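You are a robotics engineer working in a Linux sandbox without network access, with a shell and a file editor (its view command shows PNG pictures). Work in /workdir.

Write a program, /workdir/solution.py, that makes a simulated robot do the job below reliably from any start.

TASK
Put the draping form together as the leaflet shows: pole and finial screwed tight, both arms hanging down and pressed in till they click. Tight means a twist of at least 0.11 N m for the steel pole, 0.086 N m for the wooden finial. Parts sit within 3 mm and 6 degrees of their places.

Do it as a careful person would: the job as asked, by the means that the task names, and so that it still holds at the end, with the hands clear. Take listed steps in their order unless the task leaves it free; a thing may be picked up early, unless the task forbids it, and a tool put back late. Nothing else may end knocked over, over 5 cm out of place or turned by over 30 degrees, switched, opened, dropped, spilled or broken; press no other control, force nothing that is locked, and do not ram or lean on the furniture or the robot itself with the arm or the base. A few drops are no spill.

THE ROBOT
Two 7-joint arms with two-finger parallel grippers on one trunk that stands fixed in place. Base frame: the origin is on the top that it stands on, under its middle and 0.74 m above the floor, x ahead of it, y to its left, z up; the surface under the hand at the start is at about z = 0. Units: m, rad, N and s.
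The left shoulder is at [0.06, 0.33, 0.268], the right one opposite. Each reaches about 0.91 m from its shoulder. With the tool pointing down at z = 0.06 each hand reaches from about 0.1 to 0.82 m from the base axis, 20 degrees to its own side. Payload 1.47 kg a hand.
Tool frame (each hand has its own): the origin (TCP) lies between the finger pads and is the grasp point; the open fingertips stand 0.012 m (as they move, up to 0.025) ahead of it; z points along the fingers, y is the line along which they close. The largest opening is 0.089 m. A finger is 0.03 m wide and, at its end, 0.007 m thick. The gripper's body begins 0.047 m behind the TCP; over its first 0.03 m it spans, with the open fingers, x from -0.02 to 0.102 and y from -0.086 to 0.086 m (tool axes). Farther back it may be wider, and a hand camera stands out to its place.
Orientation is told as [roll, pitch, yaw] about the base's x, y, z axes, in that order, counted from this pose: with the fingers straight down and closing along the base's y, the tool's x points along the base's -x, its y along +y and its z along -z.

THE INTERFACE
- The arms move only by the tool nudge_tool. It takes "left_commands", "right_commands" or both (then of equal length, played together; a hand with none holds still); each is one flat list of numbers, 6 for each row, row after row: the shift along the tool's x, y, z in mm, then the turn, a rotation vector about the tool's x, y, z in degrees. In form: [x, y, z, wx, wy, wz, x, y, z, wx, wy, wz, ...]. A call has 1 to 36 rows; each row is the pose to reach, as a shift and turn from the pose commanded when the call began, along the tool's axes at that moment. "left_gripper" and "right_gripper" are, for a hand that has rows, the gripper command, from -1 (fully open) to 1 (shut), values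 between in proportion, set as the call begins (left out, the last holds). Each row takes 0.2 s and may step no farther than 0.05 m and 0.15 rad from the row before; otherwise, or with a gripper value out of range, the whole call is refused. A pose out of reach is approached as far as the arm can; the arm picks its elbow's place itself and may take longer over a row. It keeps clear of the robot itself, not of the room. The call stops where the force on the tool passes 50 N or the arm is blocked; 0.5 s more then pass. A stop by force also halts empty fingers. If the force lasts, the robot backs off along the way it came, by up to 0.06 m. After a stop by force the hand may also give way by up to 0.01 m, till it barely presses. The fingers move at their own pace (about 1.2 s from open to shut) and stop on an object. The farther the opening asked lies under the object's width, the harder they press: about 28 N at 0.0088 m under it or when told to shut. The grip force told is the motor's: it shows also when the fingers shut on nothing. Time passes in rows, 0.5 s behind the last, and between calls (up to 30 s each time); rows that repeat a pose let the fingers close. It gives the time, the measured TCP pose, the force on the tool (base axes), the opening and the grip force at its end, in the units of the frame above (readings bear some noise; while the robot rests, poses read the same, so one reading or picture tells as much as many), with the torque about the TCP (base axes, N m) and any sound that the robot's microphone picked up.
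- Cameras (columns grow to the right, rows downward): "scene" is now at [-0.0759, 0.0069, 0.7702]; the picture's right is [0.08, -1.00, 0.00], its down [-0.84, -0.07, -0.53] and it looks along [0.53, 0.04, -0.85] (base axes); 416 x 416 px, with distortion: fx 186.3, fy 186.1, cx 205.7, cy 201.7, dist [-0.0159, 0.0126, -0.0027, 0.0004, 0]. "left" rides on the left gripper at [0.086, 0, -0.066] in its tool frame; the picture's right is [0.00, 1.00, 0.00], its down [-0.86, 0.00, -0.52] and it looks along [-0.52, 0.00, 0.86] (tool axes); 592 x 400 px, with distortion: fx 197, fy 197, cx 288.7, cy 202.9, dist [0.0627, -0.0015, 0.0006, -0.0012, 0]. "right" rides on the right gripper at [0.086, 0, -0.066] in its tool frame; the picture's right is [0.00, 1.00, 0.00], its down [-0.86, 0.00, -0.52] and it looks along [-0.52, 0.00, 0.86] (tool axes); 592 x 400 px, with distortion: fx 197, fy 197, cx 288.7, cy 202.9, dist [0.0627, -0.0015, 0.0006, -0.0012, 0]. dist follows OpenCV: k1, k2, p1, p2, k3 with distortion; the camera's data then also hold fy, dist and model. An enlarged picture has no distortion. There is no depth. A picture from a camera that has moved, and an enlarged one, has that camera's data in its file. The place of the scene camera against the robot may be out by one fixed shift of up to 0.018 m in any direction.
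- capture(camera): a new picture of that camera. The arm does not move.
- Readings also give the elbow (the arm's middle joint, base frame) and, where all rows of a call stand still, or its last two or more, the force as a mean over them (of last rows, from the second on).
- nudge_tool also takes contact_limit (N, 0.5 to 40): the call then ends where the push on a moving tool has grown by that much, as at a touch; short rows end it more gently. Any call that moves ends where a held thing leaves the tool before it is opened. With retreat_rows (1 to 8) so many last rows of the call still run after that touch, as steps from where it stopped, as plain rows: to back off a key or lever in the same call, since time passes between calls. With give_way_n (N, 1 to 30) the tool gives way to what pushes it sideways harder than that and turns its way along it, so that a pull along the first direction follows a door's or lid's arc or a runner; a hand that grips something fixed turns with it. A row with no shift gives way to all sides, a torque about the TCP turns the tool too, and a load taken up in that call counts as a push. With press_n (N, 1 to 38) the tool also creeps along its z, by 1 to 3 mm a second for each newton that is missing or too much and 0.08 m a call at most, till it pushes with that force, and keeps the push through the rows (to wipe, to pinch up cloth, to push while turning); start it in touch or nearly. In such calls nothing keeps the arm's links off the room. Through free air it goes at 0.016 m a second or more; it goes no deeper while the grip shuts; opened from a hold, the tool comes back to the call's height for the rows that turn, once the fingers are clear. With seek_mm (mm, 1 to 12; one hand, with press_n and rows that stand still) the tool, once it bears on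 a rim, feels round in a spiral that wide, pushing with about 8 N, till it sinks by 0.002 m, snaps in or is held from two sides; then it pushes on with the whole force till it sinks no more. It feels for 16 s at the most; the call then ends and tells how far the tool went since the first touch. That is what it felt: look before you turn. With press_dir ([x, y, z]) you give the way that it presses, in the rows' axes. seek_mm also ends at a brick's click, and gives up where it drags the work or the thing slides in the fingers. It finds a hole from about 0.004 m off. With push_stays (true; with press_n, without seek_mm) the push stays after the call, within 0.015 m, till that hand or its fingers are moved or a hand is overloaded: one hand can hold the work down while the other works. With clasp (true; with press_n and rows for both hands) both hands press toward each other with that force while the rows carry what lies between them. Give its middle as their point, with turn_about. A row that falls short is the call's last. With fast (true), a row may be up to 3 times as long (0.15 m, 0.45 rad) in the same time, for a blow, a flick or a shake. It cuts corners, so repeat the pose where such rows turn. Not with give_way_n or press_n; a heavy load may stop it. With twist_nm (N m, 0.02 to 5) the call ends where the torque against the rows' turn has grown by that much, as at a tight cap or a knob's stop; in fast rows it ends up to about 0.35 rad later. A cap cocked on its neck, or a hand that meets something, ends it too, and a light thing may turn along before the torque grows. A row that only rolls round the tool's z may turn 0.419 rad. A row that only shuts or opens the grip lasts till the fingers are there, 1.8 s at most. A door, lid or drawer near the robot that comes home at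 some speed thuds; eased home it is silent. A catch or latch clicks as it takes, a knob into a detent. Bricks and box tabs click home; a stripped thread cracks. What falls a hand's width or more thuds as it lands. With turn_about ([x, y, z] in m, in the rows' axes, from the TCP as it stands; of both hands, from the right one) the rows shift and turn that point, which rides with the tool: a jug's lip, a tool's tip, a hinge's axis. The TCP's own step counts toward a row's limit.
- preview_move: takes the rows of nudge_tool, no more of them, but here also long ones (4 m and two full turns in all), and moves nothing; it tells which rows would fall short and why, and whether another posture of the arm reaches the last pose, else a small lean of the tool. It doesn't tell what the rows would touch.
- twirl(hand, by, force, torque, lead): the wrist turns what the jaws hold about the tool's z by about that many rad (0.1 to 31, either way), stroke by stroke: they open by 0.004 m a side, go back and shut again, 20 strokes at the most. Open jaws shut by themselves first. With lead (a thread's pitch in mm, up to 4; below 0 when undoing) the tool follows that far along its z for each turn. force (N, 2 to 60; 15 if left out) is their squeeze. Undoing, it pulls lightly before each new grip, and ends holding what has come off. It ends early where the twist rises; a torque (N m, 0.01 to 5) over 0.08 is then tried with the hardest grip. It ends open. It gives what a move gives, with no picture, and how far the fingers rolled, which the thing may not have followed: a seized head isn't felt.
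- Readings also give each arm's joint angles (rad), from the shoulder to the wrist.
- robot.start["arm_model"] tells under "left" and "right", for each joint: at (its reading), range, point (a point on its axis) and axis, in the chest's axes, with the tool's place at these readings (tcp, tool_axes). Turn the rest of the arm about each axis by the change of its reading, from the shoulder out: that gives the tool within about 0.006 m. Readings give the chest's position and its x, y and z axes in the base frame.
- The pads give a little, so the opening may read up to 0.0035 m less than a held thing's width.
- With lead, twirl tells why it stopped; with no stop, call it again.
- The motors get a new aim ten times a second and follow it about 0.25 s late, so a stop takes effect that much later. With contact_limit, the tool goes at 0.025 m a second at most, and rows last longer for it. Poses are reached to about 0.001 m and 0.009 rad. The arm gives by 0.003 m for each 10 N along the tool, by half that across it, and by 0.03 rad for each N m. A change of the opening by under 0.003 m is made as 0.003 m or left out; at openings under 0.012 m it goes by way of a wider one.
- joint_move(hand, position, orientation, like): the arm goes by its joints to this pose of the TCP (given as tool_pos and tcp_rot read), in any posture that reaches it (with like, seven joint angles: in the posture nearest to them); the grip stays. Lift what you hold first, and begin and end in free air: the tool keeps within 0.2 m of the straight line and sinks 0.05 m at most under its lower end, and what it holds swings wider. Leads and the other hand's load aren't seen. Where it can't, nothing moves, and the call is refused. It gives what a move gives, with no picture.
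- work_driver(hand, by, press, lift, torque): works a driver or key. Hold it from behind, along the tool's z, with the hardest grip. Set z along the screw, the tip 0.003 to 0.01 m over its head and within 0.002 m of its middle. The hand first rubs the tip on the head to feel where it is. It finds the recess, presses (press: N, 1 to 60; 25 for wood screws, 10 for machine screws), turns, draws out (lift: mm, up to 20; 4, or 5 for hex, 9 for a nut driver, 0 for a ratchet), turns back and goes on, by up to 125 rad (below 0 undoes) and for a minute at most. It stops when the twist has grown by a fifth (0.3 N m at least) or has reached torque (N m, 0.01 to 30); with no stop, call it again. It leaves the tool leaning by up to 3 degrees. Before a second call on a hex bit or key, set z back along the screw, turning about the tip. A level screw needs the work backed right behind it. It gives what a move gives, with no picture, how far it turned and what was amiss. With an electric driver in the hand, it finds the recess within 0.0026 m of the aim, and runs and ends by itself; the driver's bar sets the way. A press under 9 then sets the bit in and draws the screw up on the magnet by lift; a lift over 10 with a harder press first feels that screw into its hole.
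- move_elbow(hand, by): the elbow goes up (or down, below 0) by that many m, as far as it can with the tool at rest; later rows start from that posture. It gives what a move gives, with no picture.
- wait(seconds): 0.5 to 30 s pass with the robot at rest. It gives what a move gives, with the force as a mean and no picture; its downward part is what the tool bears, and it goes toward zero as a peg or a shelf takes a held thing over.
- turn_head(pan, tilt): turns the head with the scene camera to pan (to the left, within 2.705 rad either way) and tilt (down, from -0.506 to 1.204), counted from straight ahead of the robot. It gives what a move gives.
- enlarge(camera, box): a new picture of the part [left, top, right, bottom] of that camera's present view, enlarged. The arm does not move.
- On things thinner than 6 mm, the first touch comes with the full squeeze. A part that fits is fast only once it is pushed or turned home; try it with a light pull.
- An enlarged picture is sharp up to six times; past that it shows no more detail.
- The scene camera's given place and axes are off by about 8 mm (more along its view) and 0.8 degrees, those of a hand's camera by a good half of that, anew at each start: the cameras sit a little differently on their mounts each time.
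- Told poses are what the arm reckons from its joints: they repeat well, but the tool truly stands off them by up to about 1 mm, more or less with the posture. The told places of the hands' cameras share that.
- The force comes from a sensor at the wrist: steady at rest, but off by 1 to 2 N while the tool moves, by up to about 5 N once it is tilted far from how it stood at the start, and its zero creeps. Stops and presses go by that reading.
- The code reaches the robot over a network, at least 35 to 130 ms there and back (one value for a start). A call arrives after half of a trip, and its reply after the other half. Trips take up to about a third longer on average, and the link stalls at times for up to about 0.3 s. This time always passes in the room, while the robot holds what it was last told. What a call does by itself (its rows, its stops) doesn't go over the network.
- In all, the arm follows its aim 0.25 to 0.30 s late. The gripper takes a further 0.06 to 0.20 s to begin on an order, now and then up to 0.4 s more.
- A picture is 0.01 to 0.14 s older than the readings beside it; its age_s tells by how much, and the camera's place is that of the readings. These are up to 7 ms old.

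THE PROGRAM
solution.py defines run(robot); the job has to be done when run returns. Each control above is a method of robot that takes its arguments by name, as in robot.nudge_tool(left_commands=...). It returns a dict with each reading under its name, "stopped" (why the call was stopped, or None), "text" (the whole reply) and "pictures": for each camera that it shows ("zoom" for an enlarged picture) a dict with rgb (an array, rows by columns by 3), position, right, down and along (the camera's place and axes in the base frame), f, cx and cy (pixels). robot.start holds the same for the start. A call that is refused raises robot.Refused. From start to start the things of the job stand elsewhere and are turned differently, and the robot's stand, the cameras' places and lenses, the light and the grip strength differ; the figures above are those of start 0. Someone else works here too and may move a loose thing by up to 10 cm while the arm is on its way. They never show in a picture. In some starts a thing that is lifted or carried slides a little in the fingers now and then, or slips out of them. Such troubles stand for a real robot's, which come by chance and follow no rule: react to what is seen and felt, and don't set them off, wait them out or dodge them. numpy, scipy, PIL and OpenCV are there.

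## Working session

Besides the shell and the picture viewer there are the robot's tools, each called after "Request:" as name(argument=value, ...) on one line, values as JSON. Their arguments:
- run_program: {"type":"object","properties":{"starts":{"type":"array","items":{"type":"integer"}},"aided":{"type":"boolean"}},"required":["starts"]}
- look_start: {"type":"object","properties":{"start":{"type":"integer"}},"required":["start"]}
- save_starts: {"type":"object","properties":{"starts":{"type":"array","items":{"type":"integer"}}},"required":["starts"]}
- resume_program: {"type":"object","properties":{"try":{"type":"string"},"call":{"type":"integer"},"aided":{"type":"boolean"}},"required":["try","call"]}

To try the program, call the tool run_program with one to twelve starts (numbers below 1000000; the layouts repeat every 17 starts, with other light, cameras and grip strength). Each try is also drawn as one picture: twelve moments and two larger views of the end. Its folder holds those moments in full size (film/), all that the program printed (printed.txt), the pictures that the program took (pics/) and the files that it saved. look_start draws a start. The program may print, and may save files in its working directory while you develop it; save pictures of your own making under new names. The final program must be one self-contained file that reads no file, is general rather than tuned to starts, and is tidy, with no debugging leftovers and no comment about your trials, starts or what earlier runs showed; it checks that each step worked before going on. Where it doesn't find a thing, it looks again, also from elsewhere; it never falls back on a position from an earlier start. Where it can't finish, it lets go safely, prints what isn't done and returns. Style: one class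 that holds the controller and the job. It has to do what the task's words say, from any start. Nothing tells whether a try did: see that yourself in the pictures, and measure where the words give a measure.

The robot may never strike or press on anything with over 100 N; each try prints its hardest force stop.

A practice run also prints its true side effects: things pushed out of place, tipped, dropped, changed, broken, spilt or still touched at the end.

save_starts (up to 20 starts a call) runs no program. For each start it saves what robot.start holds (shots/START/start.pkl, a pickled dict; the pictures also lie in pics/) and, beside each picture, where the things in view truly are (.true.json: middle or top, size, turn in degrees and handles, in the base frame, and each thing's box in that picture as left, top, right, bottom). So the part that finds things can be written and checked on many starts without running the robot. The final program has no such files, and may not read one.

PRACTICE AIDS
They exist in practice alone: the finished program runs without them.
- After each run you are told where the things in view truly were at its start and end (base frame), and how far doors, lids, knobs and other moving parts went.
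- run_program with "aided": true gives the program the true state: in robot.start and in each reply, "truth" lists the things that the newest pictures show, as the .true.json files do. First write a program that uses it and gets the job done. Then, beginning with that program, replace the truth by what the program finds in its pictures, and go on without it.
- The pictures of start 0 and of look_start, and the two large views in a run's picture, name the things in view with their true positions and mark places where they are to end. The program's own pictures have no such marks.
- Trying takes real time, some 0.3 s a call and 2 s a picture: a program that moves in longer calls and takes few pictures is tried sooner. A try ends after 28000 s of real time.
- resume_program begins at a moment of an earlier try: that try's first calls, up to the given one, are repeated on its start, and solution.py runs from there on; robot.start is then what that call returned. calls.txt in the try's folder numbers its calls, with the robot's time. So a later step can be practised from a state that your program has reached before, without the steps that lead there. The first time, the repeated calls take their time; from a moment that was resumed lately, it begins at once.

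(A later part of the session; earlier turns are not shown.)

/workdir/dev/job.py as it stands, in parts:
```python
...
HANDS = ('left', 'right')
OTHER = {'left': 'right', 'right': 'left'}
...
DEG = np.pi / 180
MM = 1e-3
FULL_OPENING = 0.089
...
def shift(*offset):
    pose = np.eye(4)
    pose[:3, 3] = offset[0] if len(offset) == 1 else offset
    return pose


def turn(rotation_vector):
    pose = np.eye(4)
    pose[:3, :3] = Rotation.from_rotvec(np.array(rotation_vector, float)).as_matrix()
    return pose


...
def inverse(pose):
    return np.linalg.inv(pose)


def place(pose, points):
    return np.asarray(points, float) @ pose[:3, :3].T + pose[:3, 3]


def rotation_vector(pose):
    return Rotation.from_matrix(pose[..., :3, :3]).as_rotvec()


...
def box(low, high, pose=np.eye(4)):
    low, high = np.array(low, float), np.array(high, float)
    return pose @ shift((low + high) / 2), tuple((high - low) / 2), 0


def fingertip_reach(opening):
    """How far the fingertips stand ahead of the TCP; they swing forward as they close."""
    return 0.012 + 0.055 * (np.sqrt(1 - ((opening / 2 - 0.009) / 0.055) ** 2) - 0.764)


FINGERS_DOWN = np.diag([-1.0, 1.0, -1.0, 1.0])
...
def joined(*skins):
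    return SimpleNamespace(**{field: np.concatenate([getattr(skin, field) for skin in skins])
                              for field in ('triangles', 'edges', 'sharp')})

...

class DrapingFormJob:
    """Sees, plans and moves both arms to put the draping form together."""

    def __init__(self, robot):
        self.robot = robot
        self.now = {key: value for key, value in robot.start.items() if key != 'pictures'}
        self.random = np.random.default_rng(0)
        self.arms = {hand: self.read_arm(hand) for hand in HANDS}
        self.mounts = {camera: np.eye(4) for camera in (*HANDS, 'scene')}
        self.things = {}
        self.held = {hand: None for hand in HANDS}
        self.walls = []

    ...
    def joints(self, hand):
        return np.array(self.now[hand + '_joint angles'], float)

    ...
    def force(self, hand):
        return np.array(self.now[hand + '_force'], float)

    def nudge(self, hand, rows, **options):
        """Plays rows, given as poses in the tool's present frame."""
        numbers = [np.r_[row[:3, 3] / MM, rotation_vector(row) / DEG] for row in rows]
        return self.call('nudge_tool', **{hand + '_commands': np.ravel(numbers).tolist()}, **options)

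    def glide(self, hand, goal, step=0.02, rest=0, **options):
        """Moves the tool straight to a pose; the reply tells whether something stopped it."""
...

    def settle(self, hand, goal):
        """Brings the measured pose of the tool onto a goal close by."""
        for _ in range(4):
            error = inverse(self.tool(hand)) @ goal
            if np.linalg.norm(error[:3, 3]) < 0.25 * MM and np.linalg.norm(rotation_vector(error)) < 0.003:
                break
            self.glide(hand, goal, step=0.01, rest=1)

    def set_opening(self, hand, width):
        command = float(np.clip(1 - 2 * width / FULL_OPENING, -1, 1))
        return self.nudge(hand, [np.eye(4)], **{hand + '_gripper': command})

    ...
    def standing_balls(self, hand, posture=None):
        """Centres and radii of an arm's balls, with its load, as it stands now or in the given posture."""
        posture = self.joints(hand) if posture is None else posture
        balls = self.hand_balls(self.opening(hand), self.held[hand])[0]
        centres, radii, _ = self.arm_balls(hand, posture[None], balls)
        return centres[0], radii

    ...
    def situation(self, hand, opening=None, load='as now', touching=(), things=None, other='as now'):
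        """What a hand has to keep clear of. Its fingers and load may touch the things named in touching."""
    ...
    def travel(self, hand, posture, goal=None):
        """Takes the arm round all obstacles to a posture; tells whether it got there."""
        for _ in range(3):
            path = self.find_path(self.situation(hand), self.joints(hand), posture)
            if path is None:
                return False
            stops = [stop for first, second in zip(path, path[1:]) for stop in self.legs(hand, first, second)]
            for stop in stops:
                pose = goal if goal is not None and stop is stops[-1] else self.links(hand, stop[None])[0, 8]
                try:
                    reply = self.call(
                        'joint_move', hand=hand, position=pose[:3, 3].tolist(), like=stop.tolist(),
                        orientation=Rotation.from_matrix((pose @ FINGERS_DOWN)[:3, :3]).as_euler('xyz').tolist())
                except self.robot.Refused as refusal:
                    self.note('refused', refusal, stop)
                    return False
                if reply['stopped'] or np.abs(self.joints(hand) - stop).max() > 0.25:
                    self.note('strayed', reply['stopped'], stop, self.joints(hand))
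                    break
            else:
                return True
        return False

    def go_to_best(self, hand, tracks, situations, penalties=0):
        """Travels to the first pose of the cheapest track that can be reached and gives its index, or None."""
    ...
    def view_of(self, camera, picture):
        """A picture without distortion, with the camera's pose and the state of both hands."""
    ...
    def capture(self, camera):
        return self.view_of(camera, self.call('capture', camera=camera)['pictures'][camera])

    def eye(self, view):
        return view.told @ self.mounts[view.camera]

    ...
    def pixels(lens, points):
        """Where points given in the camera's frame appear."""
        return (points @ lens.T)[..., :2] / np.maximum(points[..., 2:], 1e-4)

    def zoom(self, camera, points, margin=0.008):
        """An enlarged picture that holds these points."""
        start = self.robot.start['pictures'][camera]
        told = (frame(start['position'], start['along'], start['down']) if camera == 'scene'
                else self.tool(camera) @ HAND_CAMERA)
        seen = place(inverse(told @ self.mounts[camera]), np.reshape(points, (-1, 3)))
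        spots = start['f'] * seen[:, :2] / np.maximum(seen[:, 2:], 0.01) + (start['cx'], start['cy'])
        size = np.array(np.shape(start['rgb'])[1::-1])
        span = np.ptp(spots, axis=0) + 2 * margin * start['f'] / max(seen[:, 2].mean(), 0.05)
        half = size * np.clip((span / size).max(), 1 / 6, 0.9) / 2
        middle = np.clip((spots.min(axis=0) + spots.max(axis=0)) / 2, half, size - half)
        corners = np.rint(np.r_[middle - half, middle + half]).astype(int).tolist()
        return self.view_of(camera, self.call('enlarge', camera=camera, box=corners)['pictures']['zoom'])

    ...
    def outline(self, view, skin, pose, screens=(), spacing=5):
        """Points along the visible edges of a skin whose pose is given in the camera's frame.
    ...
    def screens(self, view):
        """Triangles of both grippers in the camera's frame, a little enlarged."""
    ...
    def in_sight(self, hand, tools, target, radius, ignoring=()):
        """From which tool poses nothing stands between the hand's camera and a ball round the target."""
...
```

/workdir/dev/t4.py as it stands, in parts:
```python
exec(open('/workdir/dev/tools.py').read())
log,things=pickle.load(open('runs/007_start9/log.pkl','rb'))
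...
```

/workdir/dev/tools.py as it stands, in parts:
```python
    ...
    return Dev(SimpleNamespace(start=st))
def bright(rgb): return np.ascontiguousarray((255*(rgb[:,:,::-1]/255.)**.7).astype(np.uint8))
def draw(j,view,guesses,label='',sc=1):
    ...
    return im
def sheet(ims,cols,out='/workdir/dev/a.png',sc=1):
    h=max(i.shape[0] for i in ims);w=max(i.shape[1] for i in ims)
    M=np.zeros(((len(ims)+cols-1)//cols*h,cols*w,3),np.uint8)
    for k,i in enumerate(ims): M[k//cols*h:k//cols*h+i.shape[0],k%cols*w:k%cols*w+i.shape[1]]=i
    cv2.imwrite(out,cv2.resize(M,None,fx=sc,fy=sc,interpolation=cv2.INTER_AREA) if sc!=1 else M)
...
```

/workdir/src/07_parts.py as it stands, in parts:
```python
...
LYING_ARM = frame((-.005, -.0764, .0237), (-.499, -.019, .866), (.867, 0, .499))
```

View /workdir/dev/a.png

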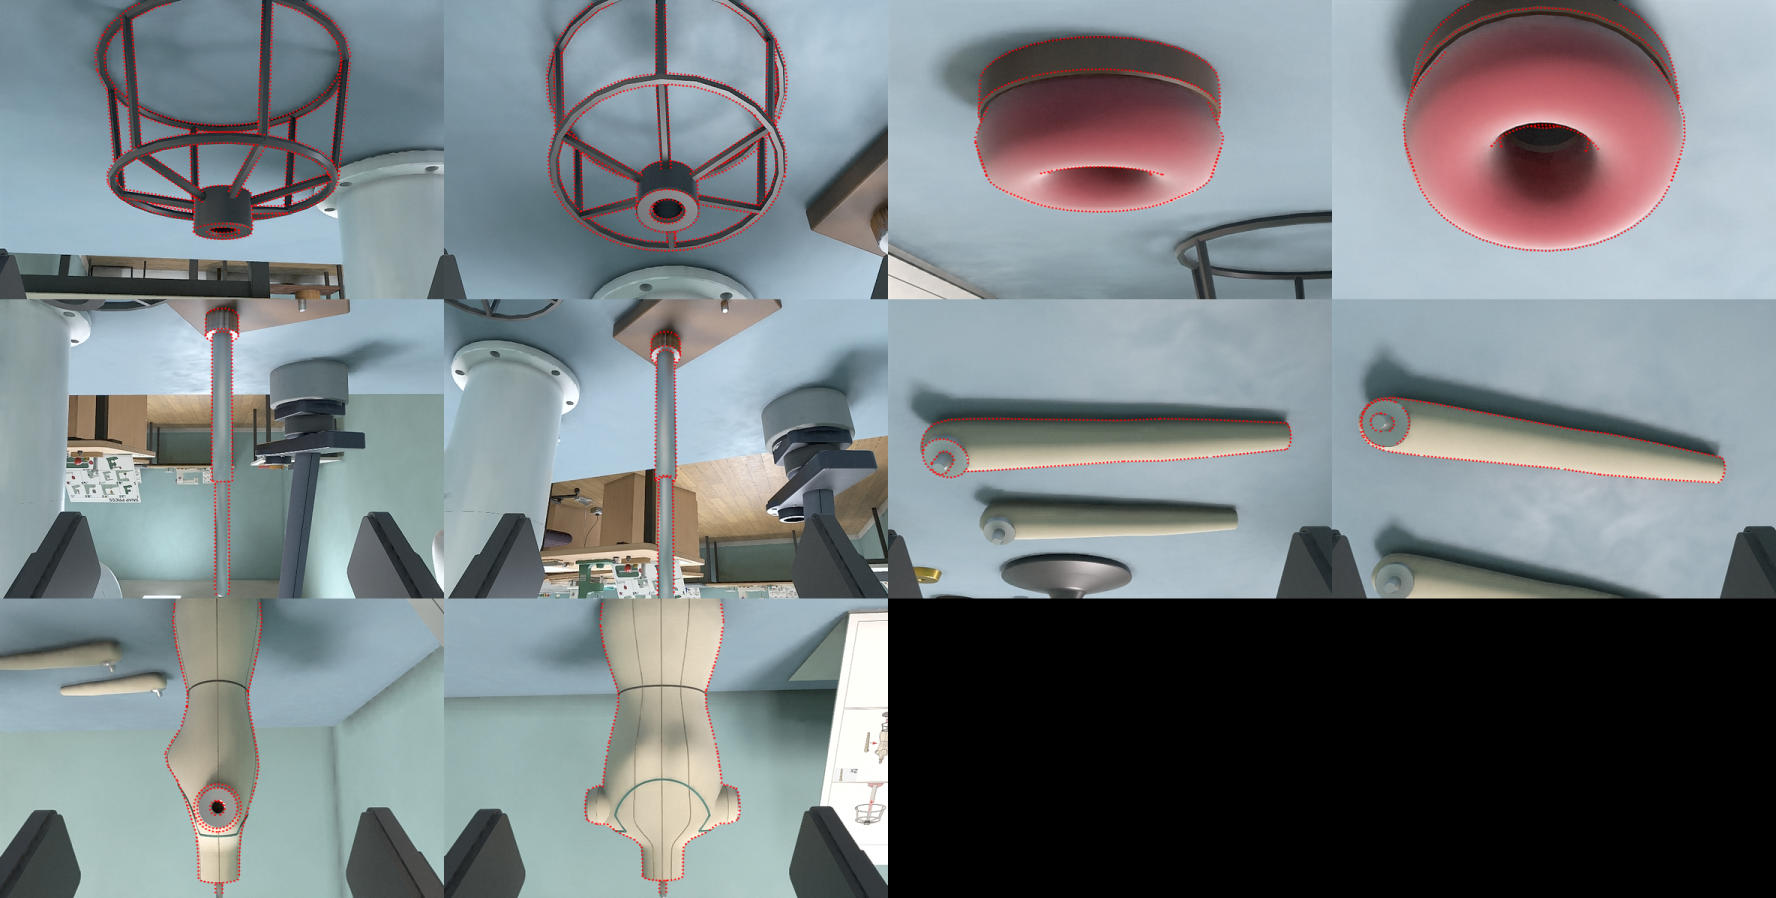

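```bash
cd /workdir; python3 - <<'E'
s=open('src/05_shapes.py').read()
s+='''def moved(skin, pose):
    edges = np.concatenate([place(pose, skin.edges[:, :2]), skin.edges[:, 2:] @ pose[:3, :3].T], axis=1)
    return SimpleNamespace(triangles=place(pose, skin.triangles), edges=edges, sharp=skin.sharp)


'''
open('src/05_shapes.py','w').write(s)
s=open('src/10_class.py').read()
s=s.replace('''class DrapingFormJob:''','''class Setback(Exception):
    """A step did not work out as it should."""


class DrapingFormJob:''')
s=s.replace('''        self.things = {}
''','''        self.lenses = dict(robot.start['pictures'])
        self.things = {}
        self.form = ['foot']
''')
open('src/10_class.py','w').write(s)
s=open('src/30_vision.py').read()
s=s.replace("start = self.robot.start['pictures'][camera]","start = self.lenses[camera]")
s=s.replace('''        return self.view_of(camera, self.call('capture', camera=camera)['pictures'][camera])''','''        self.lenses[camera] = self.call('capture', camera=camera)['pictures'][camera]
        return self.view_of(camera, self.lenses[camera])''')
s+='''    def look_at(self, hand, target, radius, lookouts, ignoring=(), penalties=0):
        """Takes the hand's camera to the best of the lookouts and gives its picture of the target, or None."""
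        penalties = penalties + np.where(self.in_sight(hand, lookouts, target, radius / 2, ignoring), 0, np.inf)
        lookouts, penalties = lookouts[np.isfinite(penalties)], penalties[np.isfinite(penalties)]
        if not len(lookouts) or self.go_to_best(hand, lookouts[:, None], [self.situation(hand)], penalties) is None:
            return None
        self.rest(hand)
        return self.zoom(hand, target, radius)

    def calibrate(self, hand):
        """Finds how the hand's camera really sits on its mount, from pictures of the foot all round."""
        target, views = place(self.things['foot'], (0, 0, .02)), []
        for distance, elevation, azimuth in ((.24, 65, 0), (.24, 65, 90), (.24, 65, 180), (.24, 65, 270),
                                             (.19, 30, 300), (.19, 30, 60), (.15, 50, 180)):
            lookouts = self.lookouts(target, [distance], [elevation * DEG, (elevation + 12) * DEG],
                                     (azimuth + np.arange(-40, 41, 10)) * DEG, rolls=[0])
            views.append(self.look_at(hand, target, .075, lookouts, ['foot']))
        views = [view for view in views if view is not None]
        foot = self.guess('foot', self.things['foot'], (8, 8, .2, 0, 0, 0))
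        self.fit(views, [foot], (30, 20, 14, 8, 4, 2.5), camera=hand)
        self.note('calibrated', hand, len(views), foot.score, foot.pose[:3, 3], self.mounts[hand][:3, 3] / MM, rotation_vector(self.mounts[hand]) / DEG)
        self.things['foot'] = foot.pose

'''
open('src/30_vision.py','w').write(s)
s=open('src/20_robot.py').read()
s=s.replace('''    def settle(self''','''    def rest(self, hand):
        return self.nudge(hand, [np.eye(4)] * 2)

    def settle(self''')
s=s.replace('''                if reply['stopped'] or np.abs(self.joints(hand) - stop).max() > 0.25:''','''                planned, reached = (self.standing_balls(hand, angles)[0] for angles in (stop, None))
                if reply['stopped'] or np.abs(planned - reached).max() > 0.03:''')
open('src/20_robot.py','w').write(s)
E
cat > src/40_handling.py <<'E'
    # ---- Taking and setting down ----

    def park(self, hand):
        """Takes a hand up and out of the way, to its own side."""
        side = 1 if hand == 'left' else -1
        spots = [(.2, side * .56, .5), (.27, side * .5, .5), (.33, side * .42, .52), (.3, side * .33, .56)]
        if min(np.linalg.norm(self.tool(hand)[:3, 3] - spot) for spot in spots) > 0.01:
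            tracks = [[shift(spot) @ turn(Z * angle) @ FINGERS_DOWN] for spot in spots for angle in AROUND[::3]]
            self.go_to_best(hand, tracks, [self.situation(hand)], np.repeat(np.arange(len(spots)), len(AROUND[::3])))

    @staticmethod
    def descents(tools, heights):
        """For each tool pose, the track that comes straight down to it from these heights."""
        return np.array([[shift(0, 0, height) @ tool for height in heights] for tool in tools])

    def pick_plan(self, hand, name, grips, **changes):
        """Tracks, situations and grips for taking a thing from where it is."""
        turns = AROUND if self.kind(name).round or grips[0].turning else [0]
        chosen = [grip for grip in grips for _ in turns]
        tools = [self.things[name] @ turn(Z * angle) @ grip.tool for grip in grips for angle in turns]
        opening = min(grips[0].width + 0.024, FULL_OPENING)
        close = self.situation(hand, opening, None, (name, 'table'), **changes)
        return (self.descents(tools, (0.075, 0.035, 0)),
                [self.situation(hand, opening, None, **changes), close, close], chosen)

    def take(self, hand, name, grips):
        """Picks a thing up with the best of these grips, after a last look at it."""
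        self.park(OTHER[hand])
        self.set_opening(hand, min(grips[0].width + 0.024, FULL_OPENING))
        tracks, situations, chosen = self.pick_plan(hand, name, grips)
        index = self.go_to_best(hand, tracks, situations, np.array([grip.penalty for grip in chosen]))
        if index is None:
            raise Setback(f'the {name} is out of reach')
        grasp = inverse(self.things[name]) @ tracks[index][-1]
        for height in (0.075, 0.035):
            self.glide(hand, shift(0, 0, height) @ self.things[name] @ grasp, rest=1)
            self.look_closely(hand, name)
        goal = self.things[name] @ grasp
        self.settle(hand, shift(0, 0, 0.035) @ goal)
        if self.glide(hand, goal, step=0.005, rest=1, contact_limit=6)['stopped']:
            self.glide(hand, shift(0, 0, 0.075) @ goal)
            raise Setback(f'the fingers met something on their way to the {name}')
        self.settle(hand, goal)
        self.set_opening(hand, 0)
        self.note('closed', name, self.opening(hand), self.now[hand + '_finger_force'], self.force(hand), (inverse(goal) @ self.tool(hand))[:3, 3] / MM)
        self.held[hand] = name, inverse(self.tool(hand)) @ self.things[name]
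        self.things[name] = None
        self.glide(hand, shift(0, 0, 0.075) @ goal, step=0.01, rest=1)
        self.note('lifted', name, self.opening(hand), self.force(hand))

    def look_closely(self, hand, name):
        kind, pose = self.kind(name), self.things[name]
        view = self.zoom(hand, place(pose, kind.points), 0.012)
        guess = self.guess(name, pose, (5, 5, .2, 0, 0, 0 if kind.round else 4))
        self.fit([view], [guess], (30, 20, 14, 8, 4, 2.5))
        self.note('close look', name, guess.score, guess.count, (guess.pose - pose)[:3, 3] / MM)
        self.things[name] = guess.pose

    def form_guess(self, spread):
        """All that is put together so far, as one thing to be fitted."""
        foot = self.things['foot']
        skin = joined(*[moved(self.kind(name).skin, inverse(foot) @ self.things[name]) for name in self.form])
        return self.guess('form', foot, spread, skin=skin)

    def load_guess(self, hand):
        name, grip = self.held[hand]
        return self.guess(name, grip, (2, .5, 2, .5, 2, .5), hand=hand, pivot=shift(0, 0, .012))

E
cat >> src/07_parts.py <<'E'
def grip(height, width, depth, tilt=0, aside=0, penalty=0, turning=False, at=np.eye(4)):
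    """A way to hold a thing across its y axis, at a point that lies depth behind the fingertips.

    The hand leans by tilt, camera up if that is positive; aside moves the point along the pads to their lower edge."""
    tool = at @ shift(0, 0, height) @ FINGERS_DOWN @ turn(Y * tilt * DEG) @ shift(
        aside * np.sign(tilt), 0, depth - fingertip_reach(width))
    return SimpleNamespace(tool=tool, width=width, penalty=penalty, turning=turning)


AROUND = np.arange(24) * np.pi / 12
GRIPS = {
    'pole': [grip(.2053, .010, .038)],
    'ring': [grip(.012, .054, .006, -41, .006), grip(.012, .054, .006, 61, .004)],
    'cage': [grip(.078, .024, .0085, turning=True)],
    'torso': [grip(.2453, .034, .022, turning=True)],
    'plate': [grip(.009, .036, .0075)],
    'finial': [grip(.023, .027, .015)],
}


E
cat > dev/devbase.py <<'E'
import pickle, time, base64, zlib, traceback
np.set_printoptions(precision=4, suppress=True, linewidth=160)
NAMES={'cast iron foot':'foot','ring pincushion':'ring','skirt cage':'cage','linen torso':'torso','neck plate':'plate','steel pole':'pole','wooden finial':'finial','padded arm':'arm','draping form leaflet':'leaflet','peg block':'block'}
def bright(rgb): return np.ascontiguousarray((255*(rgb[:,:,::-1]/255.)**.7).astype(np.uint8))
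def draw(j,view,guesses,label='',sc=1):
    im=bright(view.rgb)
    if sc!=1: im=cv2.resize(im,None,fx=sc,fy=sc,interpolation=cv2.INTER_CUBIC)
    P=[inverse(j.eye(view))@(view.tools[g.hand]@g.pose if g.hand else g.pose) for g in guesses]
    B=[place(p,g.skin.triangles) for p,g in zip(P,guesses)]
    for k,(g,p) in enumerate(zip(guesses,P)):
        e,s,n=j.outline(view,g.skin,p,B[:k]+B[k+1:]+j.screens(view)*(g.name!='fingers'))
        E=g.skin.edges[e]; uv=j.pixels(view.lens,place(p,E[:,0]+s[:,None]*(E[:,1]-E[:,0])))
        for u in (uv+.5)*sc-.5: cv2.circle(im,tuple(np.rint(u*16).astype(int)),10,[(0,0,255),(0,255,0),(255,0,255)][k%3],-1,cv2.LINE_AA,4)
    cv2.putText(im,label,(3,14),0,.45,(0,255,255),1)
    return im
def fmt(x):
    if isinstance(x,np.ndarray): return '['+' '.join('%.4g'%v for v in np.round(x,4).ravel() if 1)+']' if np.abs(x).max()<1.0 else '['+' '.join('%.2f'%v for v in x.ravel())+']'
    if isinstance(x,(float,np.floating)): return '%.4g'%x
    return str(x)
class Dev(DrapingFormJob):
    calls=0; fits=0; saving=True; quiet=False
    def note(self,*w):
        line='[%.0f #%d] '%(self.now['time_s'],self.calls)+' '.join(fmt(x) for x in w)
        if self.saving: open('log.txt','a').write(line+'\n')
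        if not self.quiet: print(line)
    def call(self,control,**a):
        r=super().call(control,**a); self.calls+=1
        if self.saving: open('replies.txt','a').write('#%d %s %s\n%s\n'%(self.calls,control,{k:v for k,v in a.items() if 'commands' not in k},r['text']))
        return r
    def fit(self,views,guesses,*a,**k):
        before=[SimpleNamespace(**vars(g)) for g in guesses]
        super().fit(views,guesses,*a,**k)
        if self.saving:
            self.fits+=1
            for i,v in enumerate(views):
                cv2.imwrite('fit_%04d_%03d_%d.jpg'%(self.calls,self.fits,i),draw(self,v,guesses,'#%d '%self.calls+' '.join('%s %.2f'%(g.name,g.score) for g in guesses)))
    def mark(self,tag):
        self.note('MARK',tag)
        if self.saving: pickle.dump({k:v for k,v in vars(self).items() if k!='robot'},open('state_%s.pkl'%tag,'wb'))
    @classmethod
    def restore(cls,robot,blob):
        j=cls.__new__(cls); vars(j).update(pickle.loads(zlib.decompress(base64.b64decode(blob)))); j.robot=robot
        j.now.update({k:v for k,v in robot.start.items() if k!='pictures'}); return j
    def load_truth(self):
        k=0
        for t in self.now['truth']:
            n=NAMES[t['name']]
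            if n=='arm': k+=1; n='arm %d'%k
            z=t['foot_top_z'][0] if n=='pole' else t['centre'][2] if n=='finial' else 0
            self.things[n]=shift(t['centre'][0],t['centre'][1],z)@turn(Z*t['yaw']*DEG)@(LYING_ARM if n[:3]=='arm' else np.eye(4))
        L=self.things['leaflet']
        self.walls=[box((-2,.13,0),(2,1,2),L),box((.9,-2,0),(2,2,2),L)]
E
python3 - <<'E'
s=open('/workdir/dev/tools.py').read()
i=s.index('def bright'); k=s.index('def sheet')
s=s[:i]+'Dev.saving=False\n'+s[k:]
open('/workdir/dev/tools.py','w').write(s)
E
cat > dev/build.py <<'E'
import sys,glob,base64,zlib
parts=[open(f).read() for f in sorted(glob.glob('/workdir/src/*.py'))]
s=''.join(parts)
open('/workdir/dev/job.py','w').write(s)
for f in sys.argv[1:]:
    s+='\n\n'+('STATE=%r\n'%base64.b64encode(zlib.compress(open(f,'rb').read())) if f.endswith('.pkl') else open(f).read())
open('/workdir/solution.py','w').write(s)
compile(s,'solution.py','exec')
E
cat > dev/e5.py <<'E'
def run(robot):
    j=Dev(robot); j.load_truth()
    for h in HANDS: j.glide(h,shift(0,0,.45-j.tool(h)[2,3])@j.tool(h),step=.04)
    j.park('left'); j.calibrate('right'); j.park('right'); j.calibrate('left')
    j.mark('cal')
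    h='left'
    j.take(h,'pole',GRIPS['pole'])
    j.mark('pole_taken')
    seat=j.things['foot']@shift(0,0,.0287)
    tools=[seat@turn(Z*a)@inverse(j.held[h][1]) for a in AROUND]
    i=j.go_to_best(h,j.descents(tools,(.05,0)),[j.situation(h),j.situation(h,touching=['foot','table'])])
    j.note(i,j.joints(h))
    j.mark('pole_over')
    j.glide(h,shift(0,0,.02)@tools[i],rest=1)
    for k in range(2):
        v=[j.zoom(h,place(seat,(0,0,0)),.07), j.zoom(h,place(j.tool(h)@j.held[h][1],[(0,0,.1),(0,0,.2)]),.01)]
        L=j.load_guess(h); F=j.form_guess((1.5,1.5,.3,0,0,0)); j.fit(v,[L,F])
        j.note('fit',L.score,F.score,L.pose[:3,3]/MM,L.pose[:3,2],F.pose[:3,3]/MM,(j.tool(h)@L.pose)[:3,3]/MM)
        j.held[h]=('pole',L.pose)
        d=F.pose[:3,3]-(j.tool(h)@L.pose)[:3,3]; d[2]=0
        j.settle(h,shift(d)@j.tool(h))
    j.mark('pole_lined')
    z0=j.tool(h)[2,3]-((j.tool(h)@L.pose)[2,3]-.0287)
    r=j.glide(h,shift(0,0,-.022)@j.tool(h),step=.002,contact_limit=4)
    j.note(r['stopped'],(j.tool(h)[2,3]-z0)/MM,j.force(h)); print(r['text'])
    j.mark('pole_touch')
E
python3 dev/build.py dev/devbase.py dev/e5.py
```

```text
(no output)
```

Request:
run_program(starts=[9], aided=true)

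```text
start 9: the program ran to its end; ended at 108 s after 89 calls; force stops 0; side effects: form pole is still touched; picture: runs/008_start9/film.png
truly, at the start (base frame, m): cast iron foot middle [0.316, -0.084, 0.022], turned -147.0 degrees; ring pincushion middle [0.362, 0.118, 0.012], turned -50.0 degrees; skirt cage middle [0.248, 0.269, 0.039], turned -77.0 degrees; linen torso middle [0.549, -0.103, 0.131], turned -72.0 degrees; neck plate middle [0.441, 0.003, 0.005], turned 30.0 degrees; steel pole middle [0.136, 0.173, 0.119], turned -47.0 degrees; wooden finial middle [0.287, 0.069, 0.015], turned 72.0 degrees; padded arm middle [0.458, -0.34, 0.016], turned 128.0 degrees; padded arm middle [0.389, -0.255, 0.016], turned 124.0 degrees; draping form leaflet middle [0.514, 0.303, 0.133], turned -69.0 degrees; peg block middle [0.157, 0.151, 0.015], turned -47.0 degrees
truly, at the end (base frame, m): cast iron foot middle [0.316, -0.084, 0.022], turned -147.0 degrees; ring pincushion middle [0.362, 0.118, 0.012], turned -50.0 degrees; skirt cage middle [0.248, 0.269, 0.039], turned -77.0 degrees; linen torso middle [0.549, -0.103, 0.131], turned -72.0 degrees; neck plate middle [0.441, 0.003, 0.005], turned 30.0 degrees; steel pole middle [0.316, -0.084, 0.136], turned -72.0 degrees; wooden finial middle [0.287, 0.069, 0.015], turned 72.0 degrees; padded arm middle [0.458, -0.34, 0.016], turned 128.0 degrees; padded arm middle [0.389, -0.255, 0.016], turned 124.0 degrees; peg block middle [0.157, 0.151, 0.015], turned -47.0 degrees
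[39 #31] calibrated right 7 0.9276 [0.3165 -0.0847 0.0001] [3.02 3.74 2.07] [0.2221 0.0195 0.2549]
[75 #59] calibrated left 7 0.8781 [0.3168 -0.0838 0] [-1.98 -0.01 -2.57] [-0.4709 0.4585 0.0842]
[75 #59] MARK cal
[80 #63] close look pole 0.8456 217 [1.42 -0.31 -0.03]
[82 #65] close look pole 0.8966 209 [0.0556 -0.4065 -0.0413]
[93 #75] closed pole 0.0096 24.1 [0 0.2 -0.1] [0.5461 -0.1199 -0.1365]
[96 #76] lifted pole 0.0096 [-0.10 0.20 -1.70]
[96 #76] MARK pole_taken
[98 #77] 5 [0.83 0.04 0.19 1.87 -0.01 1.24 0.02]
[98 #77] MARK pole_over
[99 #80] fit 0.9257 0.9853 [-0.59 -0.74 191.97] [-0.0007 0.0012 -1] [316.69 -83.93 -0.05] [315.69 -82.59 49.24]
[101 #84] fit 0.9238 0.9716 [-0.57 -0.90 191.81] [0.0004 0.0009 -1] [316.77 -83.74 -0.15] [317.03 -84.01 49.39]
[105 #88] MARK pole_lined
[108 #89] stopped in row 11 (left hand): the force on the tool changed by as much as was asked; the commanded pose now lies on the row's line, as far along as the tool got 5.294 [-0.5 0.5 0.3]
time_s: 108.0
left_tool_pos: [0.3172, -0.0851, 0.2258]
left_tcp_rot: [0.002, -0.009, 2.143]
left_force: [-0.5, 0.5, 0.3]
left_torque: [-0.01, 0.0, 0.0]
left_grip_width: 0.0096
left_finger_force: 23.5
left_joint angles: [0.824, 0.073, 0.195, 1.962, -0.012, 1.117, 0.026]
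left_elbow: [0.1019, 0.27, 0.556]
right_tool_pos: [0.2007, -0.5588, 0.4997]
right_tcp_rot: [0.002, 0.002, 2.358]
right_force: [-0.4, 0.0, -0.1]
right_torque: [-0.01, -0.05, 0.01]
right_grip_width: 0.0888
right_finger_force: 0.1
right_joint angles: [-0.229, -0.6, -0.403, 1.698, -0.248, 1.993, 0.112]
right_elbow: [-0.067, -0.3218, 0.5369]
left joints allow a turn about the tool's z of: [2.967, -2.967]
chest position: [-0.0001, 0.0002, 0.268]
chest axes: [[1.0, 0.0, 0.0], [0.0, 1.0, 0.0], [0.0, 0.0, 1.0]]
head pan, tilt: [0.023, 0.965]
stopped in row 11 (left hand): the force on the tool changed by as much as was asked; the commanded pose now lies on the row's line, as far along as the tool got
[108 #89] MARK pole_touch
```

```bash
cd /workdir/runs/008_start9; ls | head -40 | tr '\n' ' '; grep -E '^#|left_tool_pos|left_tcp_rot' replies.txt | paste - - - | tail -32 | cut -c1-170; tail -3 calls.txt | cut -c1-200
```

```text
calls.txt film film.png fit_0031_001_0.jpg fit_0031_001_1.jpg fit_0031_001_2.jpg fit_0031_001_3.jpg fit_0031_001_4.jpg fit_0031_001_5.jpg fit_0031_001_6.jpg fit_0059_002_0.jpg fit_0059_002_1.jpg fit_0059_002_2.jpg fit_0059_002_3.jpg fit_0059_002_4.jpg fit_0059_002_5.jpg fit_0059_002_6.jpg fit_0063_003_0.jpg fit_0065_004_0.jpg fit_0080_005_0.jpg fit_0080_005_1.jpg fit_0084_006_0.jpg fit_0084_006_1.jpg log.txt pics printed.txt replies.txt solution.py state_cal.pkl state_pole_lined.pkl state_pole_over.pkl state_pole_taken.pkl state_pole_touch.pkl #53 joint_move {'hand': 'left', 'position': [0.27907805791562385, -0.0982809163208593, 0.10882882294304069], 'like': [1.009247726829038, 0.21038958936476296, 0.1995327306
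#54 nudge_tool {}	left_tool_pos: [0.2788, -0.0982, 0.1089]	left_tcp_rot: [-0.005, -0.293, 0.353]
#55 enlarge {'camera': 'left', 'box': [174, 125, 404, 281]}	#56 joint_move {'hand': 'left', 'position': [0.28908760486153745, -0.08695069958527685, 0.0926049662774655], '
left_tcp_rot: [-0.126, -0.068, 1.396]	#57 joint_move {'hand': 'left', 'position': [0.3074895765433121, -0.07712177943913681, 0.0817708854205551], 'like': [0.8230487731729
left_tcp_rot: [0.004, 0.054, 2.445]	#58 nudge_tool {}	left_tool_pos: [0.3074, -0.077, 0.0818]
left_tcp_rot: [0.004, 0.056, 2.442]	#59 enlarge {'camera': 'left', 'box': [143, 104, 434, 301]}	#60 nudge_tool {'left_gripper': 0.2359550561797752}
left_tool_pos: [0.3074, -0.0769, 0.0817]	left_tcp_rot: [0.004, 0.056, 2.442]	#61 joint_move {'hand': 'left', 'position': [0.136, 0.173, 0.28313435260760994], 'like': [0.8
left_tool_pos: [0.1359, 0.1727, 0.2834]	left_tcp_rot: [0.002, 0.003, 2.581]	#62 nudge_tool {}
left_tool_pos: [0.1359, 0.1729, 0.2836]	left_tcp_rot: [0.002, 0.0, 2.582]	#63 enlarge {'camera': 'left', 'box': [215, 125, 361, 223]}
#64 nudge_tool {}	left_tool_pos: [0.1376, 0.1732, 0.2421]	left_tcp_rot: [0.0, -0.002, 2.59]
#65 enlarge {'camera': 'left', 'box': [191, 130, 388, 263]}	#66 nudge_tool {}	left_tool_pos: [0.1375, 0.1722, 0.243]
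left_tcp_rot: [0.0, -0.003, 2.581]	#67 nudge_tool {}	left_tool_pos: [0.1374, 0.1723, 0.243]
left_tcp_rot: [-0.005, 0.005, 2.582]	#68 nudge_tool {}	left_tool_pos: [0.1377, 0.1723, 0.2438]
left_tcp_rot: [0.0, -0.003, 2.581]	#69 nudge_tool {}	left_tool_pos: [0.1374, 0.1723, 0.2429]
left_tcp_rot: [0.0, -0.003, 2.581]	#70 nudge_tool {'contact_limit': 6}	left_tool_pos: [0.1369, 0.172, 0.2082]
left_tcp_rot: [0.0, 0.002, 2.585]	#71 nudge_tool {}	left_tool_pos: [0.1381, 0.1723, 0.208]
left_tcp_rot: [0.0, 0.002, 2.585]	#72 nudge_tool {}	left_tool_pos: [0.1368, 0.172, 0.2082]
left_tcp_rot: [0.0, 0.002, 2.585]	#73 nudge_tool {}	left_tool_pos: [0.1378, 0.1733, 0.208]
left_tcp_rot: [0.0, 0.002, 2.587]	#74 nudge_tool {}	left_tool_pos: [0.138, 0.1721, 0.2082]
left_tcp_rot: [0.005, -0.005, 2.578]	#75 nudge_tool {'left_gripper': 1.0}	left_tool_pos: [0.138, 0.1721, 0.2082]
left_tcp_rot: [0.003, -0.005, 2.578]	#76 nudge_tool {}	left_tool_pos: [0.1377, 0.1723, 0.2827]
left_tcp_rot: [0.0, 0.0, 2.578]	#77 joint_move {'hand': 'left', 'position': [0.3171789326668204, -0.08417077189329958, 0.2709894619127556], 'like': [0.8464623659980138, 0
left_tcp_rot: [0.003, -0.007, 2.141]	#78 nudge_tool {}	left_tool_pos: [0.3166, -0.0843, 0.2412]
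left_tcp_rot: [0.003, -0.007, 2.143]	#79 enlarge {'camera': 'left', 'box': [216, 103, 360, 200]}	#80 enlarge {'camera': 'left', 'box': [197, 178, 383, 304]}
#81 nudge_tool {}	left_tool_pos: [0.3179, -0.0855, 0.2406]	left_tcp_rot: [0.003, -0.007, 2.143]
#82 nudge_tool {}	left_tool_pos: [0.3178, -0.0858, 0.2412]	left_tcp_rot: [0.003, -0.007, 2.143]
#83 enlarge {'camera': 'left', 'box': [216, 104, 359, 201]}	#84 enlarge {'camera': 'left', 'box': [196, 179, 382, 305]}	#85 nudge_tool {}
left_tool_pos: [0.3167, -0.0857, 0.2416]	left_tcp_rot: [0.003, -0.007, 2.143]	#86 nudge_tool {}
left_tool_pos: [0.3177, -0.0857, 0.2411]	left_tcp_rot: [0.003, -0.007, 2.143]	#87 nudge_tool {}
left_tool_pos: [0.3177, -0.0857, 0.2411]	left_tcp_rot: [0.003, -0.007, 2.143]	#88 nudge_tool {}
left_tool_pos: [0.3176, -0.0857, 0.2411]	left_tcp_rot: [0.003, -0.007, 2.143]	#89 nudge_tool {'contact_limit': 4}
left_tool_pos: [0.3172, -0.0851, 0.2258]	left_tcp_rot: [0.002, -0.009, 2.143]	
87 104.4 s nudge_tool
88 105.3 s nudge_tool
89 108.0 s nudge_tool
```

```bash
cd /workdir; cat > dev/e6.py <<'E'
def run(robot):
    j=Dev.restore(robot,STATE); h='left'
    def st(tag,r): j.note(tag,r['stopped'],j.tool(h)[:3,3]/MM,j.joints(h)[6],j.force(h),np.array(r[h+'_torque']),j.opening(h),[l for l in r['text'].split('\n') if ':' not in l[:24] or 'sound' in l])
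    st('back',j.nudge(h,[turn(-Z*.38*k) for k in range(1,8)],press_n=4))
    for _ in range(2): st('fwd',j.nudge(h,[turn(Z*.38*k) for k in range(1,8)],press_n=4,twist_nm=.08))
    st('pull',j.nudge(h,[shift(0,0,-.0005*k) for k in range(1,7)],contact_limit=4))
    st('rest',j.rest(h))
    for _ in range(2):
        r=j.call('twirl',hand=h,by=31,force=20,torque=.16,lead=1.25); st('twirl',r)
    print(r['text'],r.keys())
    j.mark('pole_twirled')
    j.glide(h,shift(0,0,.07)@j.tool(h))
    j.zoom(h,j.things['foot'][:3,3],.07)
E
python3 dev/build.py dev/devbase.py runs/008_start9/state_pole_touch.pkl dev/e6.py
```

```text
(no output)
```

Request:
resume_program(try="008_start9", call=89)

```text
start 9: the program ran to its end; ended at 247 s after 9 calls; force stops 0; side effects: none; picture: runs/009_start9/film.png
truly, at the start (base frame, m): cast iron foot middle [0.316, -0.084, 0.022], turned -147.0 degrees; ring pincushion middle [0.362, 0.118, 0.012], turned -50.0 degrees; skirt cage middle [0.248, 0.269, 0.039], turned -77.0 degrees; linen torso middle [0.549, -0.103, 0.131], turned -72.0 degrees; neck plate middle [0.441, 0.003, 0.005], turned 30.0 degrees; steel pole middle [0.136, 0.173, 0.119], turned -47.0 degrees; wooden finial middle [0.287, 0.069, 0.015], turned 72.0 degrees; padded arm middle [0.458, -0.34, 0.016], turned 128.0 degrees; padded arm middle [0.389, -0.255, 0.016], turned 124.0 degrees; draping form leaflet middle [0.514, 0.303, 0.133], turned -69.0 degrees; peg block middle [0.157, 0.151, 0.015], turned -47.0 degrees
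truly, at the end (base frame, m): cast iron foot middle [0.32, -0.083, 0.022], turned -151.0 degrees; ring pincushion middle [0.362, 0.118, 0.012], turned -50.0 degrees; skirt cage middle [0.248, 0.269, 0.039], turned -77.0 degrees; linen torso middle [0.549, -0.103, 0.131], turned -72.0 degrees; neck plate middle [0.441, 0.003, 0.005], turned 30.0 degrees; steel pole middle [0.32, -0.083, 0.133], turned -64.0 degrees; wooden finial middle [0.287, 0.069, 0.015], turned 72.0 degrees; padded arm middle [0.458, -0.34, 0.016], turned 128.0 degrees; padded arm middle [0.389, -0.255, 0.016], turned 124.0 degrees; peg block middle [0.157, 0.151, 0.015], turned -47.0 degrees
[110 #90] back None [314.90 -85.80 224.50] 2.688 [-4.00 -0.30 1.40] [-0.01 0.1 -0.03] 0.01 ["left joints allow a turn about the tool's z of: [5.76, -0.349]"]
[113 #91] fwd None [315.40 -87.70 224.40] 0.031 [-2.00 -4.80 2.10] [-0.11 0.11 0.03] 0.01 ["left joints allow a turn about the tool's z of: [2.967, -2.967]"]
[115 #92] fwd None [317.40 -82.20 223.40] -2.625 [-1.60 5.60 2.50] [0.08 -0.04 0.02] 0.01 ["left joints allow a turn about the tool's z of: [0.349, -5.585]"]
[117 #93] pull None [317.20 -82.10 223.40] -2.625 [-0.50 4.30 -2.20] [0.05 -0.05 0.03] 0.01 ["left joints allow a turn about the tool's z of: [0.349, -5.585]"]
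[118 #94] rest None [317.20 -82.10 223.40] -2.625 [-0.50 4.20 -2.10] [0.08 -0.04 0.02] 0.01 ["left joints allow a turn about the tool's z of: [0.349, -5.585]"]
[178 #95] twirl None [317.40 -82.00 220.70] -2.618 [0.1 0.3 -0.1] [-0.05 0.02 0.01] 0.0163 []
[245 #96] twirl None [319.30 -82.80 220.30] -2.609 [-0.2 0.5 -0.3] [-0.07 -0.04 0] 0.0163 []
time_s: 245.2
left_tool_pos: [0.3193, -0.0828, 0.2203]
left_tcp_rot: [0.003, -0.007, -0.52]
left_force: [-0.2, 0.5, -0.3]
left_mean force: [-0.32, 0.52, -0.32]
left_torque: [-0.07, -0.04, 0.0]
left_grip_width: 0.0163
left_finger_force: 0.0
left_joint angles: [0.436, 0.077, 0.592, 1.99, -0.056, 1.084, -2.609]
left_elbow: [0.1072, 0.2759, 0.5571]
right_tool_pos: [0.2007, -0.5589, 0.4999]
right_tcp_rot: [0.002, 0.002, 2.358]
right_force: [-0.2, 0.0, -0.3]
right_mean force: [-0.2, -0.07, -0.23]
right_torque: [0.0, -0.03, 0.02]
right_grip_width: 0.0888
right_finger_force: 0.1
right_joint angles: [-0.23, -0.6, -0.403, 1.698, -0.248, 1.993, 0.112]
right_elbow: [-0.0671, -0.3209, 0.537]
chest position: [-0.0001, 0.0002, 0.268]
chest axes: [[1.0, 0.0, 0.0], [0.0, 1.0, 0.0], [0.0, 0.0, 1.0]]
head pan, tilt: [0.023, 0.965]
fingers rolled: 15.708
strokes: 6 dict_keys(['stopped', 'text', 'time_s', 'left_tool_pos', 'left_tcp_rot', 'left_force', 'left_mean force', 'left_torque', 'left_grip_width', 'left_finger_force', 'left_joint angles', 'left_elbow', 'right_tool_pos', 'right_tcp_rot', 'right_force', 'right_mean force', 'right_torque', 'right_grip_width', 'right_finger_force', 'right_joint angles', 'right_elbow', 'chest position', 'chest axes', 'head pan, tilt', 'fingers rolled', 'strokes', 'pictures'])
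[245 #96] MARK pole_twirled
```

```bash
cd /workdir/runs/009_start9; grep -vE '^(right_|chest|head|left_joint|left_elbow|left joints)' replies.txt | sed -n '/^#94/,$p' | cut -c1-250 | head -50; grep -E '^#|left_tcp_rot' replies.txt | paste - - | cut -c1-150
```

```text
#94 nudge_tool {}
time_s: 117.6
left_tool_pos: [0.3172, -0.0821, 0.2234]
left_tcp_rot: [0.002, 0.011, -0.515]
left_force: [-0.5, 4.2, -2.1]
left_mean force: [-0.44, 4.28, -2.06]
left_torque: [0.08, -0.04, 0.02]
left_grip_width: 0.01
left_finger_force: 24.4
#95 twirl {'hand': 'left', 'by': 31, 'force': 20, 'torque': 0.16, 'lead': 1.25}
time_s: 177.7
left_tool_pos: [0.3174, -0.082, 0.2207]
left_tcp_rot: [0.003, 0.004, -0.525]
left_force: [0.1, 0.3, -0.1]
left_mean force: [0.03, 0.61, -0.16]
left_torque: [-0.05, 0.02, 0.01]
left_grip_width: 0.0163
left_finger_force: 0.1
fingers rolled: 15.708
strokes: 6
#96 twirl {'hand': 'left', 'by': 31, 'force': 20, 'torque': 0.16, 'lead': 1.25}
time_s: 245.2
left_tool_pos: [0.3193, -0.0828, 0.2203]
left_tcp_rot: [0.003, -0.007, -0.52]
left_force: [-0.2, 0.5, -0.3]
left_mean force: [-0.32, 0.52, -0.32]
left_torque: [-0.07, -0.04, 0.0]
left_grip_width: 0.0163
left_finger_force: 0.0
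fingers rolled: 15.708
strokes: 6
#97 nudge_tool {}
time_s: 246.6
left_tool_pos: [0.32, -0.0826, 0.2903]
left_tcp_rot: [0.004, -0.009, -0.518]
left_force: [0.0, 0.3, -0.7]
left_torque: [-0.05, -0.02, 0.0]
left_grip_width: 0.0163
left_finger_force: 0.0
#98 enlarge {'camera': 'left', 'box': [227, 97, 345, 176]}
5.05 times; it has an f, cx and cy of its own
#90 nudge_tool {'press_n': 4}	left_tcp_rot: [-0.003, 0.005, -1.482]
#91 nudge_tool {'press_n': 4, 'twist_nm': 0.08}	left_tcp_rot: [0.005, -0.002, 2.14]
#92 nudge_tool {'press_n': 4, 'twist_nm': 0.08}	left_tcp_rot: [0.002, 0.009, -0.515]
#93 nudge_tool {'contact_limit': 4}	left_tcp_rot: [0.002, 0.011, -0.515]
#94 nudge_tool {}	left_tcp_rot: [0.002, 0.011, -0.515]
#95 twirl {'hand': 'left', 'by': 31, 'force': 20, 'torque': 0.16, 'lead': 1.25}	left_tcp_rot: [0.003, 0.004, -0.525]
#96 twirl {'hand': 'left', 'by': 31, 'force': 20, 'torque': 0.16, 'lead': 1.25}	left_tcp_rot: [0.003, -0.007, -0.52]
#97 nudge_tool {}	left_tcp_rot: [0.004, -0.009, -0.518]
#98 enlarge {'camera': 'left', 'box': [227, 97, 345, 176]}	
```

View /workdir/runs/009_start9/film.png

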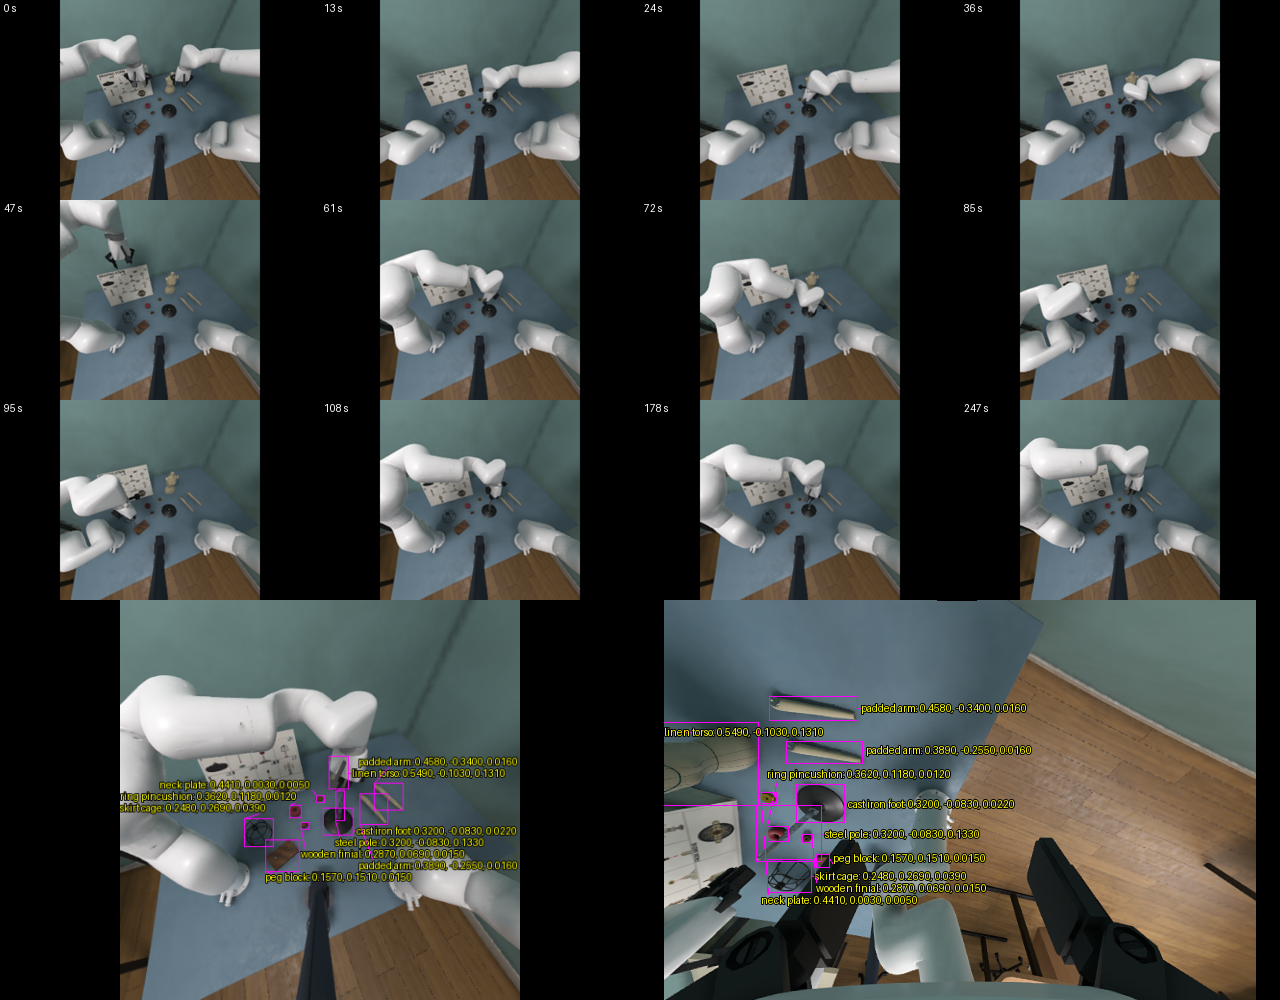

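```bash
cd /workdir; tail -11 runs/009_start9/calls.txt | cut -c1-100; cat > dev/e6.py <<'E'
def run(robot):
    j=Dev.restore(robot,STATE); h='left'
    def st(tag,r): j.note(tag,r['stopped'],j.tool(h)[:3,3]/MM,j.joints(h)[6],j.force(h),np.array(r[h+'_torque']),j.opening(h),r[h+'_finger_force'])
    st('back',j.nudge(h,[turn(-Z*.38*k) for k in range(1,8)]))
    st('shut',j.set_opening(h,0))
    for _ in range(8): st('fwd',j.nudge(h,[turn(Z*.05*k) for k in range(1,5)]))
    j.set_opening(h,.03)
    j.park(h)
    for el,az in ((12,0),(12,90)):
        j.look_at('right',place(j.things['foot'],(.003,0,.03)),.02,j.lookouts(place(j.things['foot'],(0,0,.03)),[.18],[el*DEG,el*DEG+.1],(az+np.arange(-40,41,10))*DEG),['foot'])
E
python3 - <<'E'
s=open('/workdir/dev/e6.py').read()
s=s.replace("    j.park(h)\n","    j.glide(h,shift(0,0,.07)@j.tool(h)); j.things['pole']=j.things['foot']@shift(0.003,0,.03); j.held[h]=None; j.park(h)\n").replace("['foot'])","['foot','pole'])")
open('/workdir/dev/e6.py','w').write(s)
E
python3 dev/build.py dev/devbase.py runs/009_start9/state_pole_twirled.pkl dev/e6.py
```

```text
88 105.3 s nudge_tool
89 108.0 s nudge_tool
90 110.2 s nudge_tool
91 112.7 s nudge_tool
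92 114.8 s nudge_tool
93 116.6 s nudge_tool
94 117.6 s nudge_tool
95 177.7 s twirl
96 245.2 s twirl
97 246.6 s nudge_tool
98 246.6 s enlarge
```

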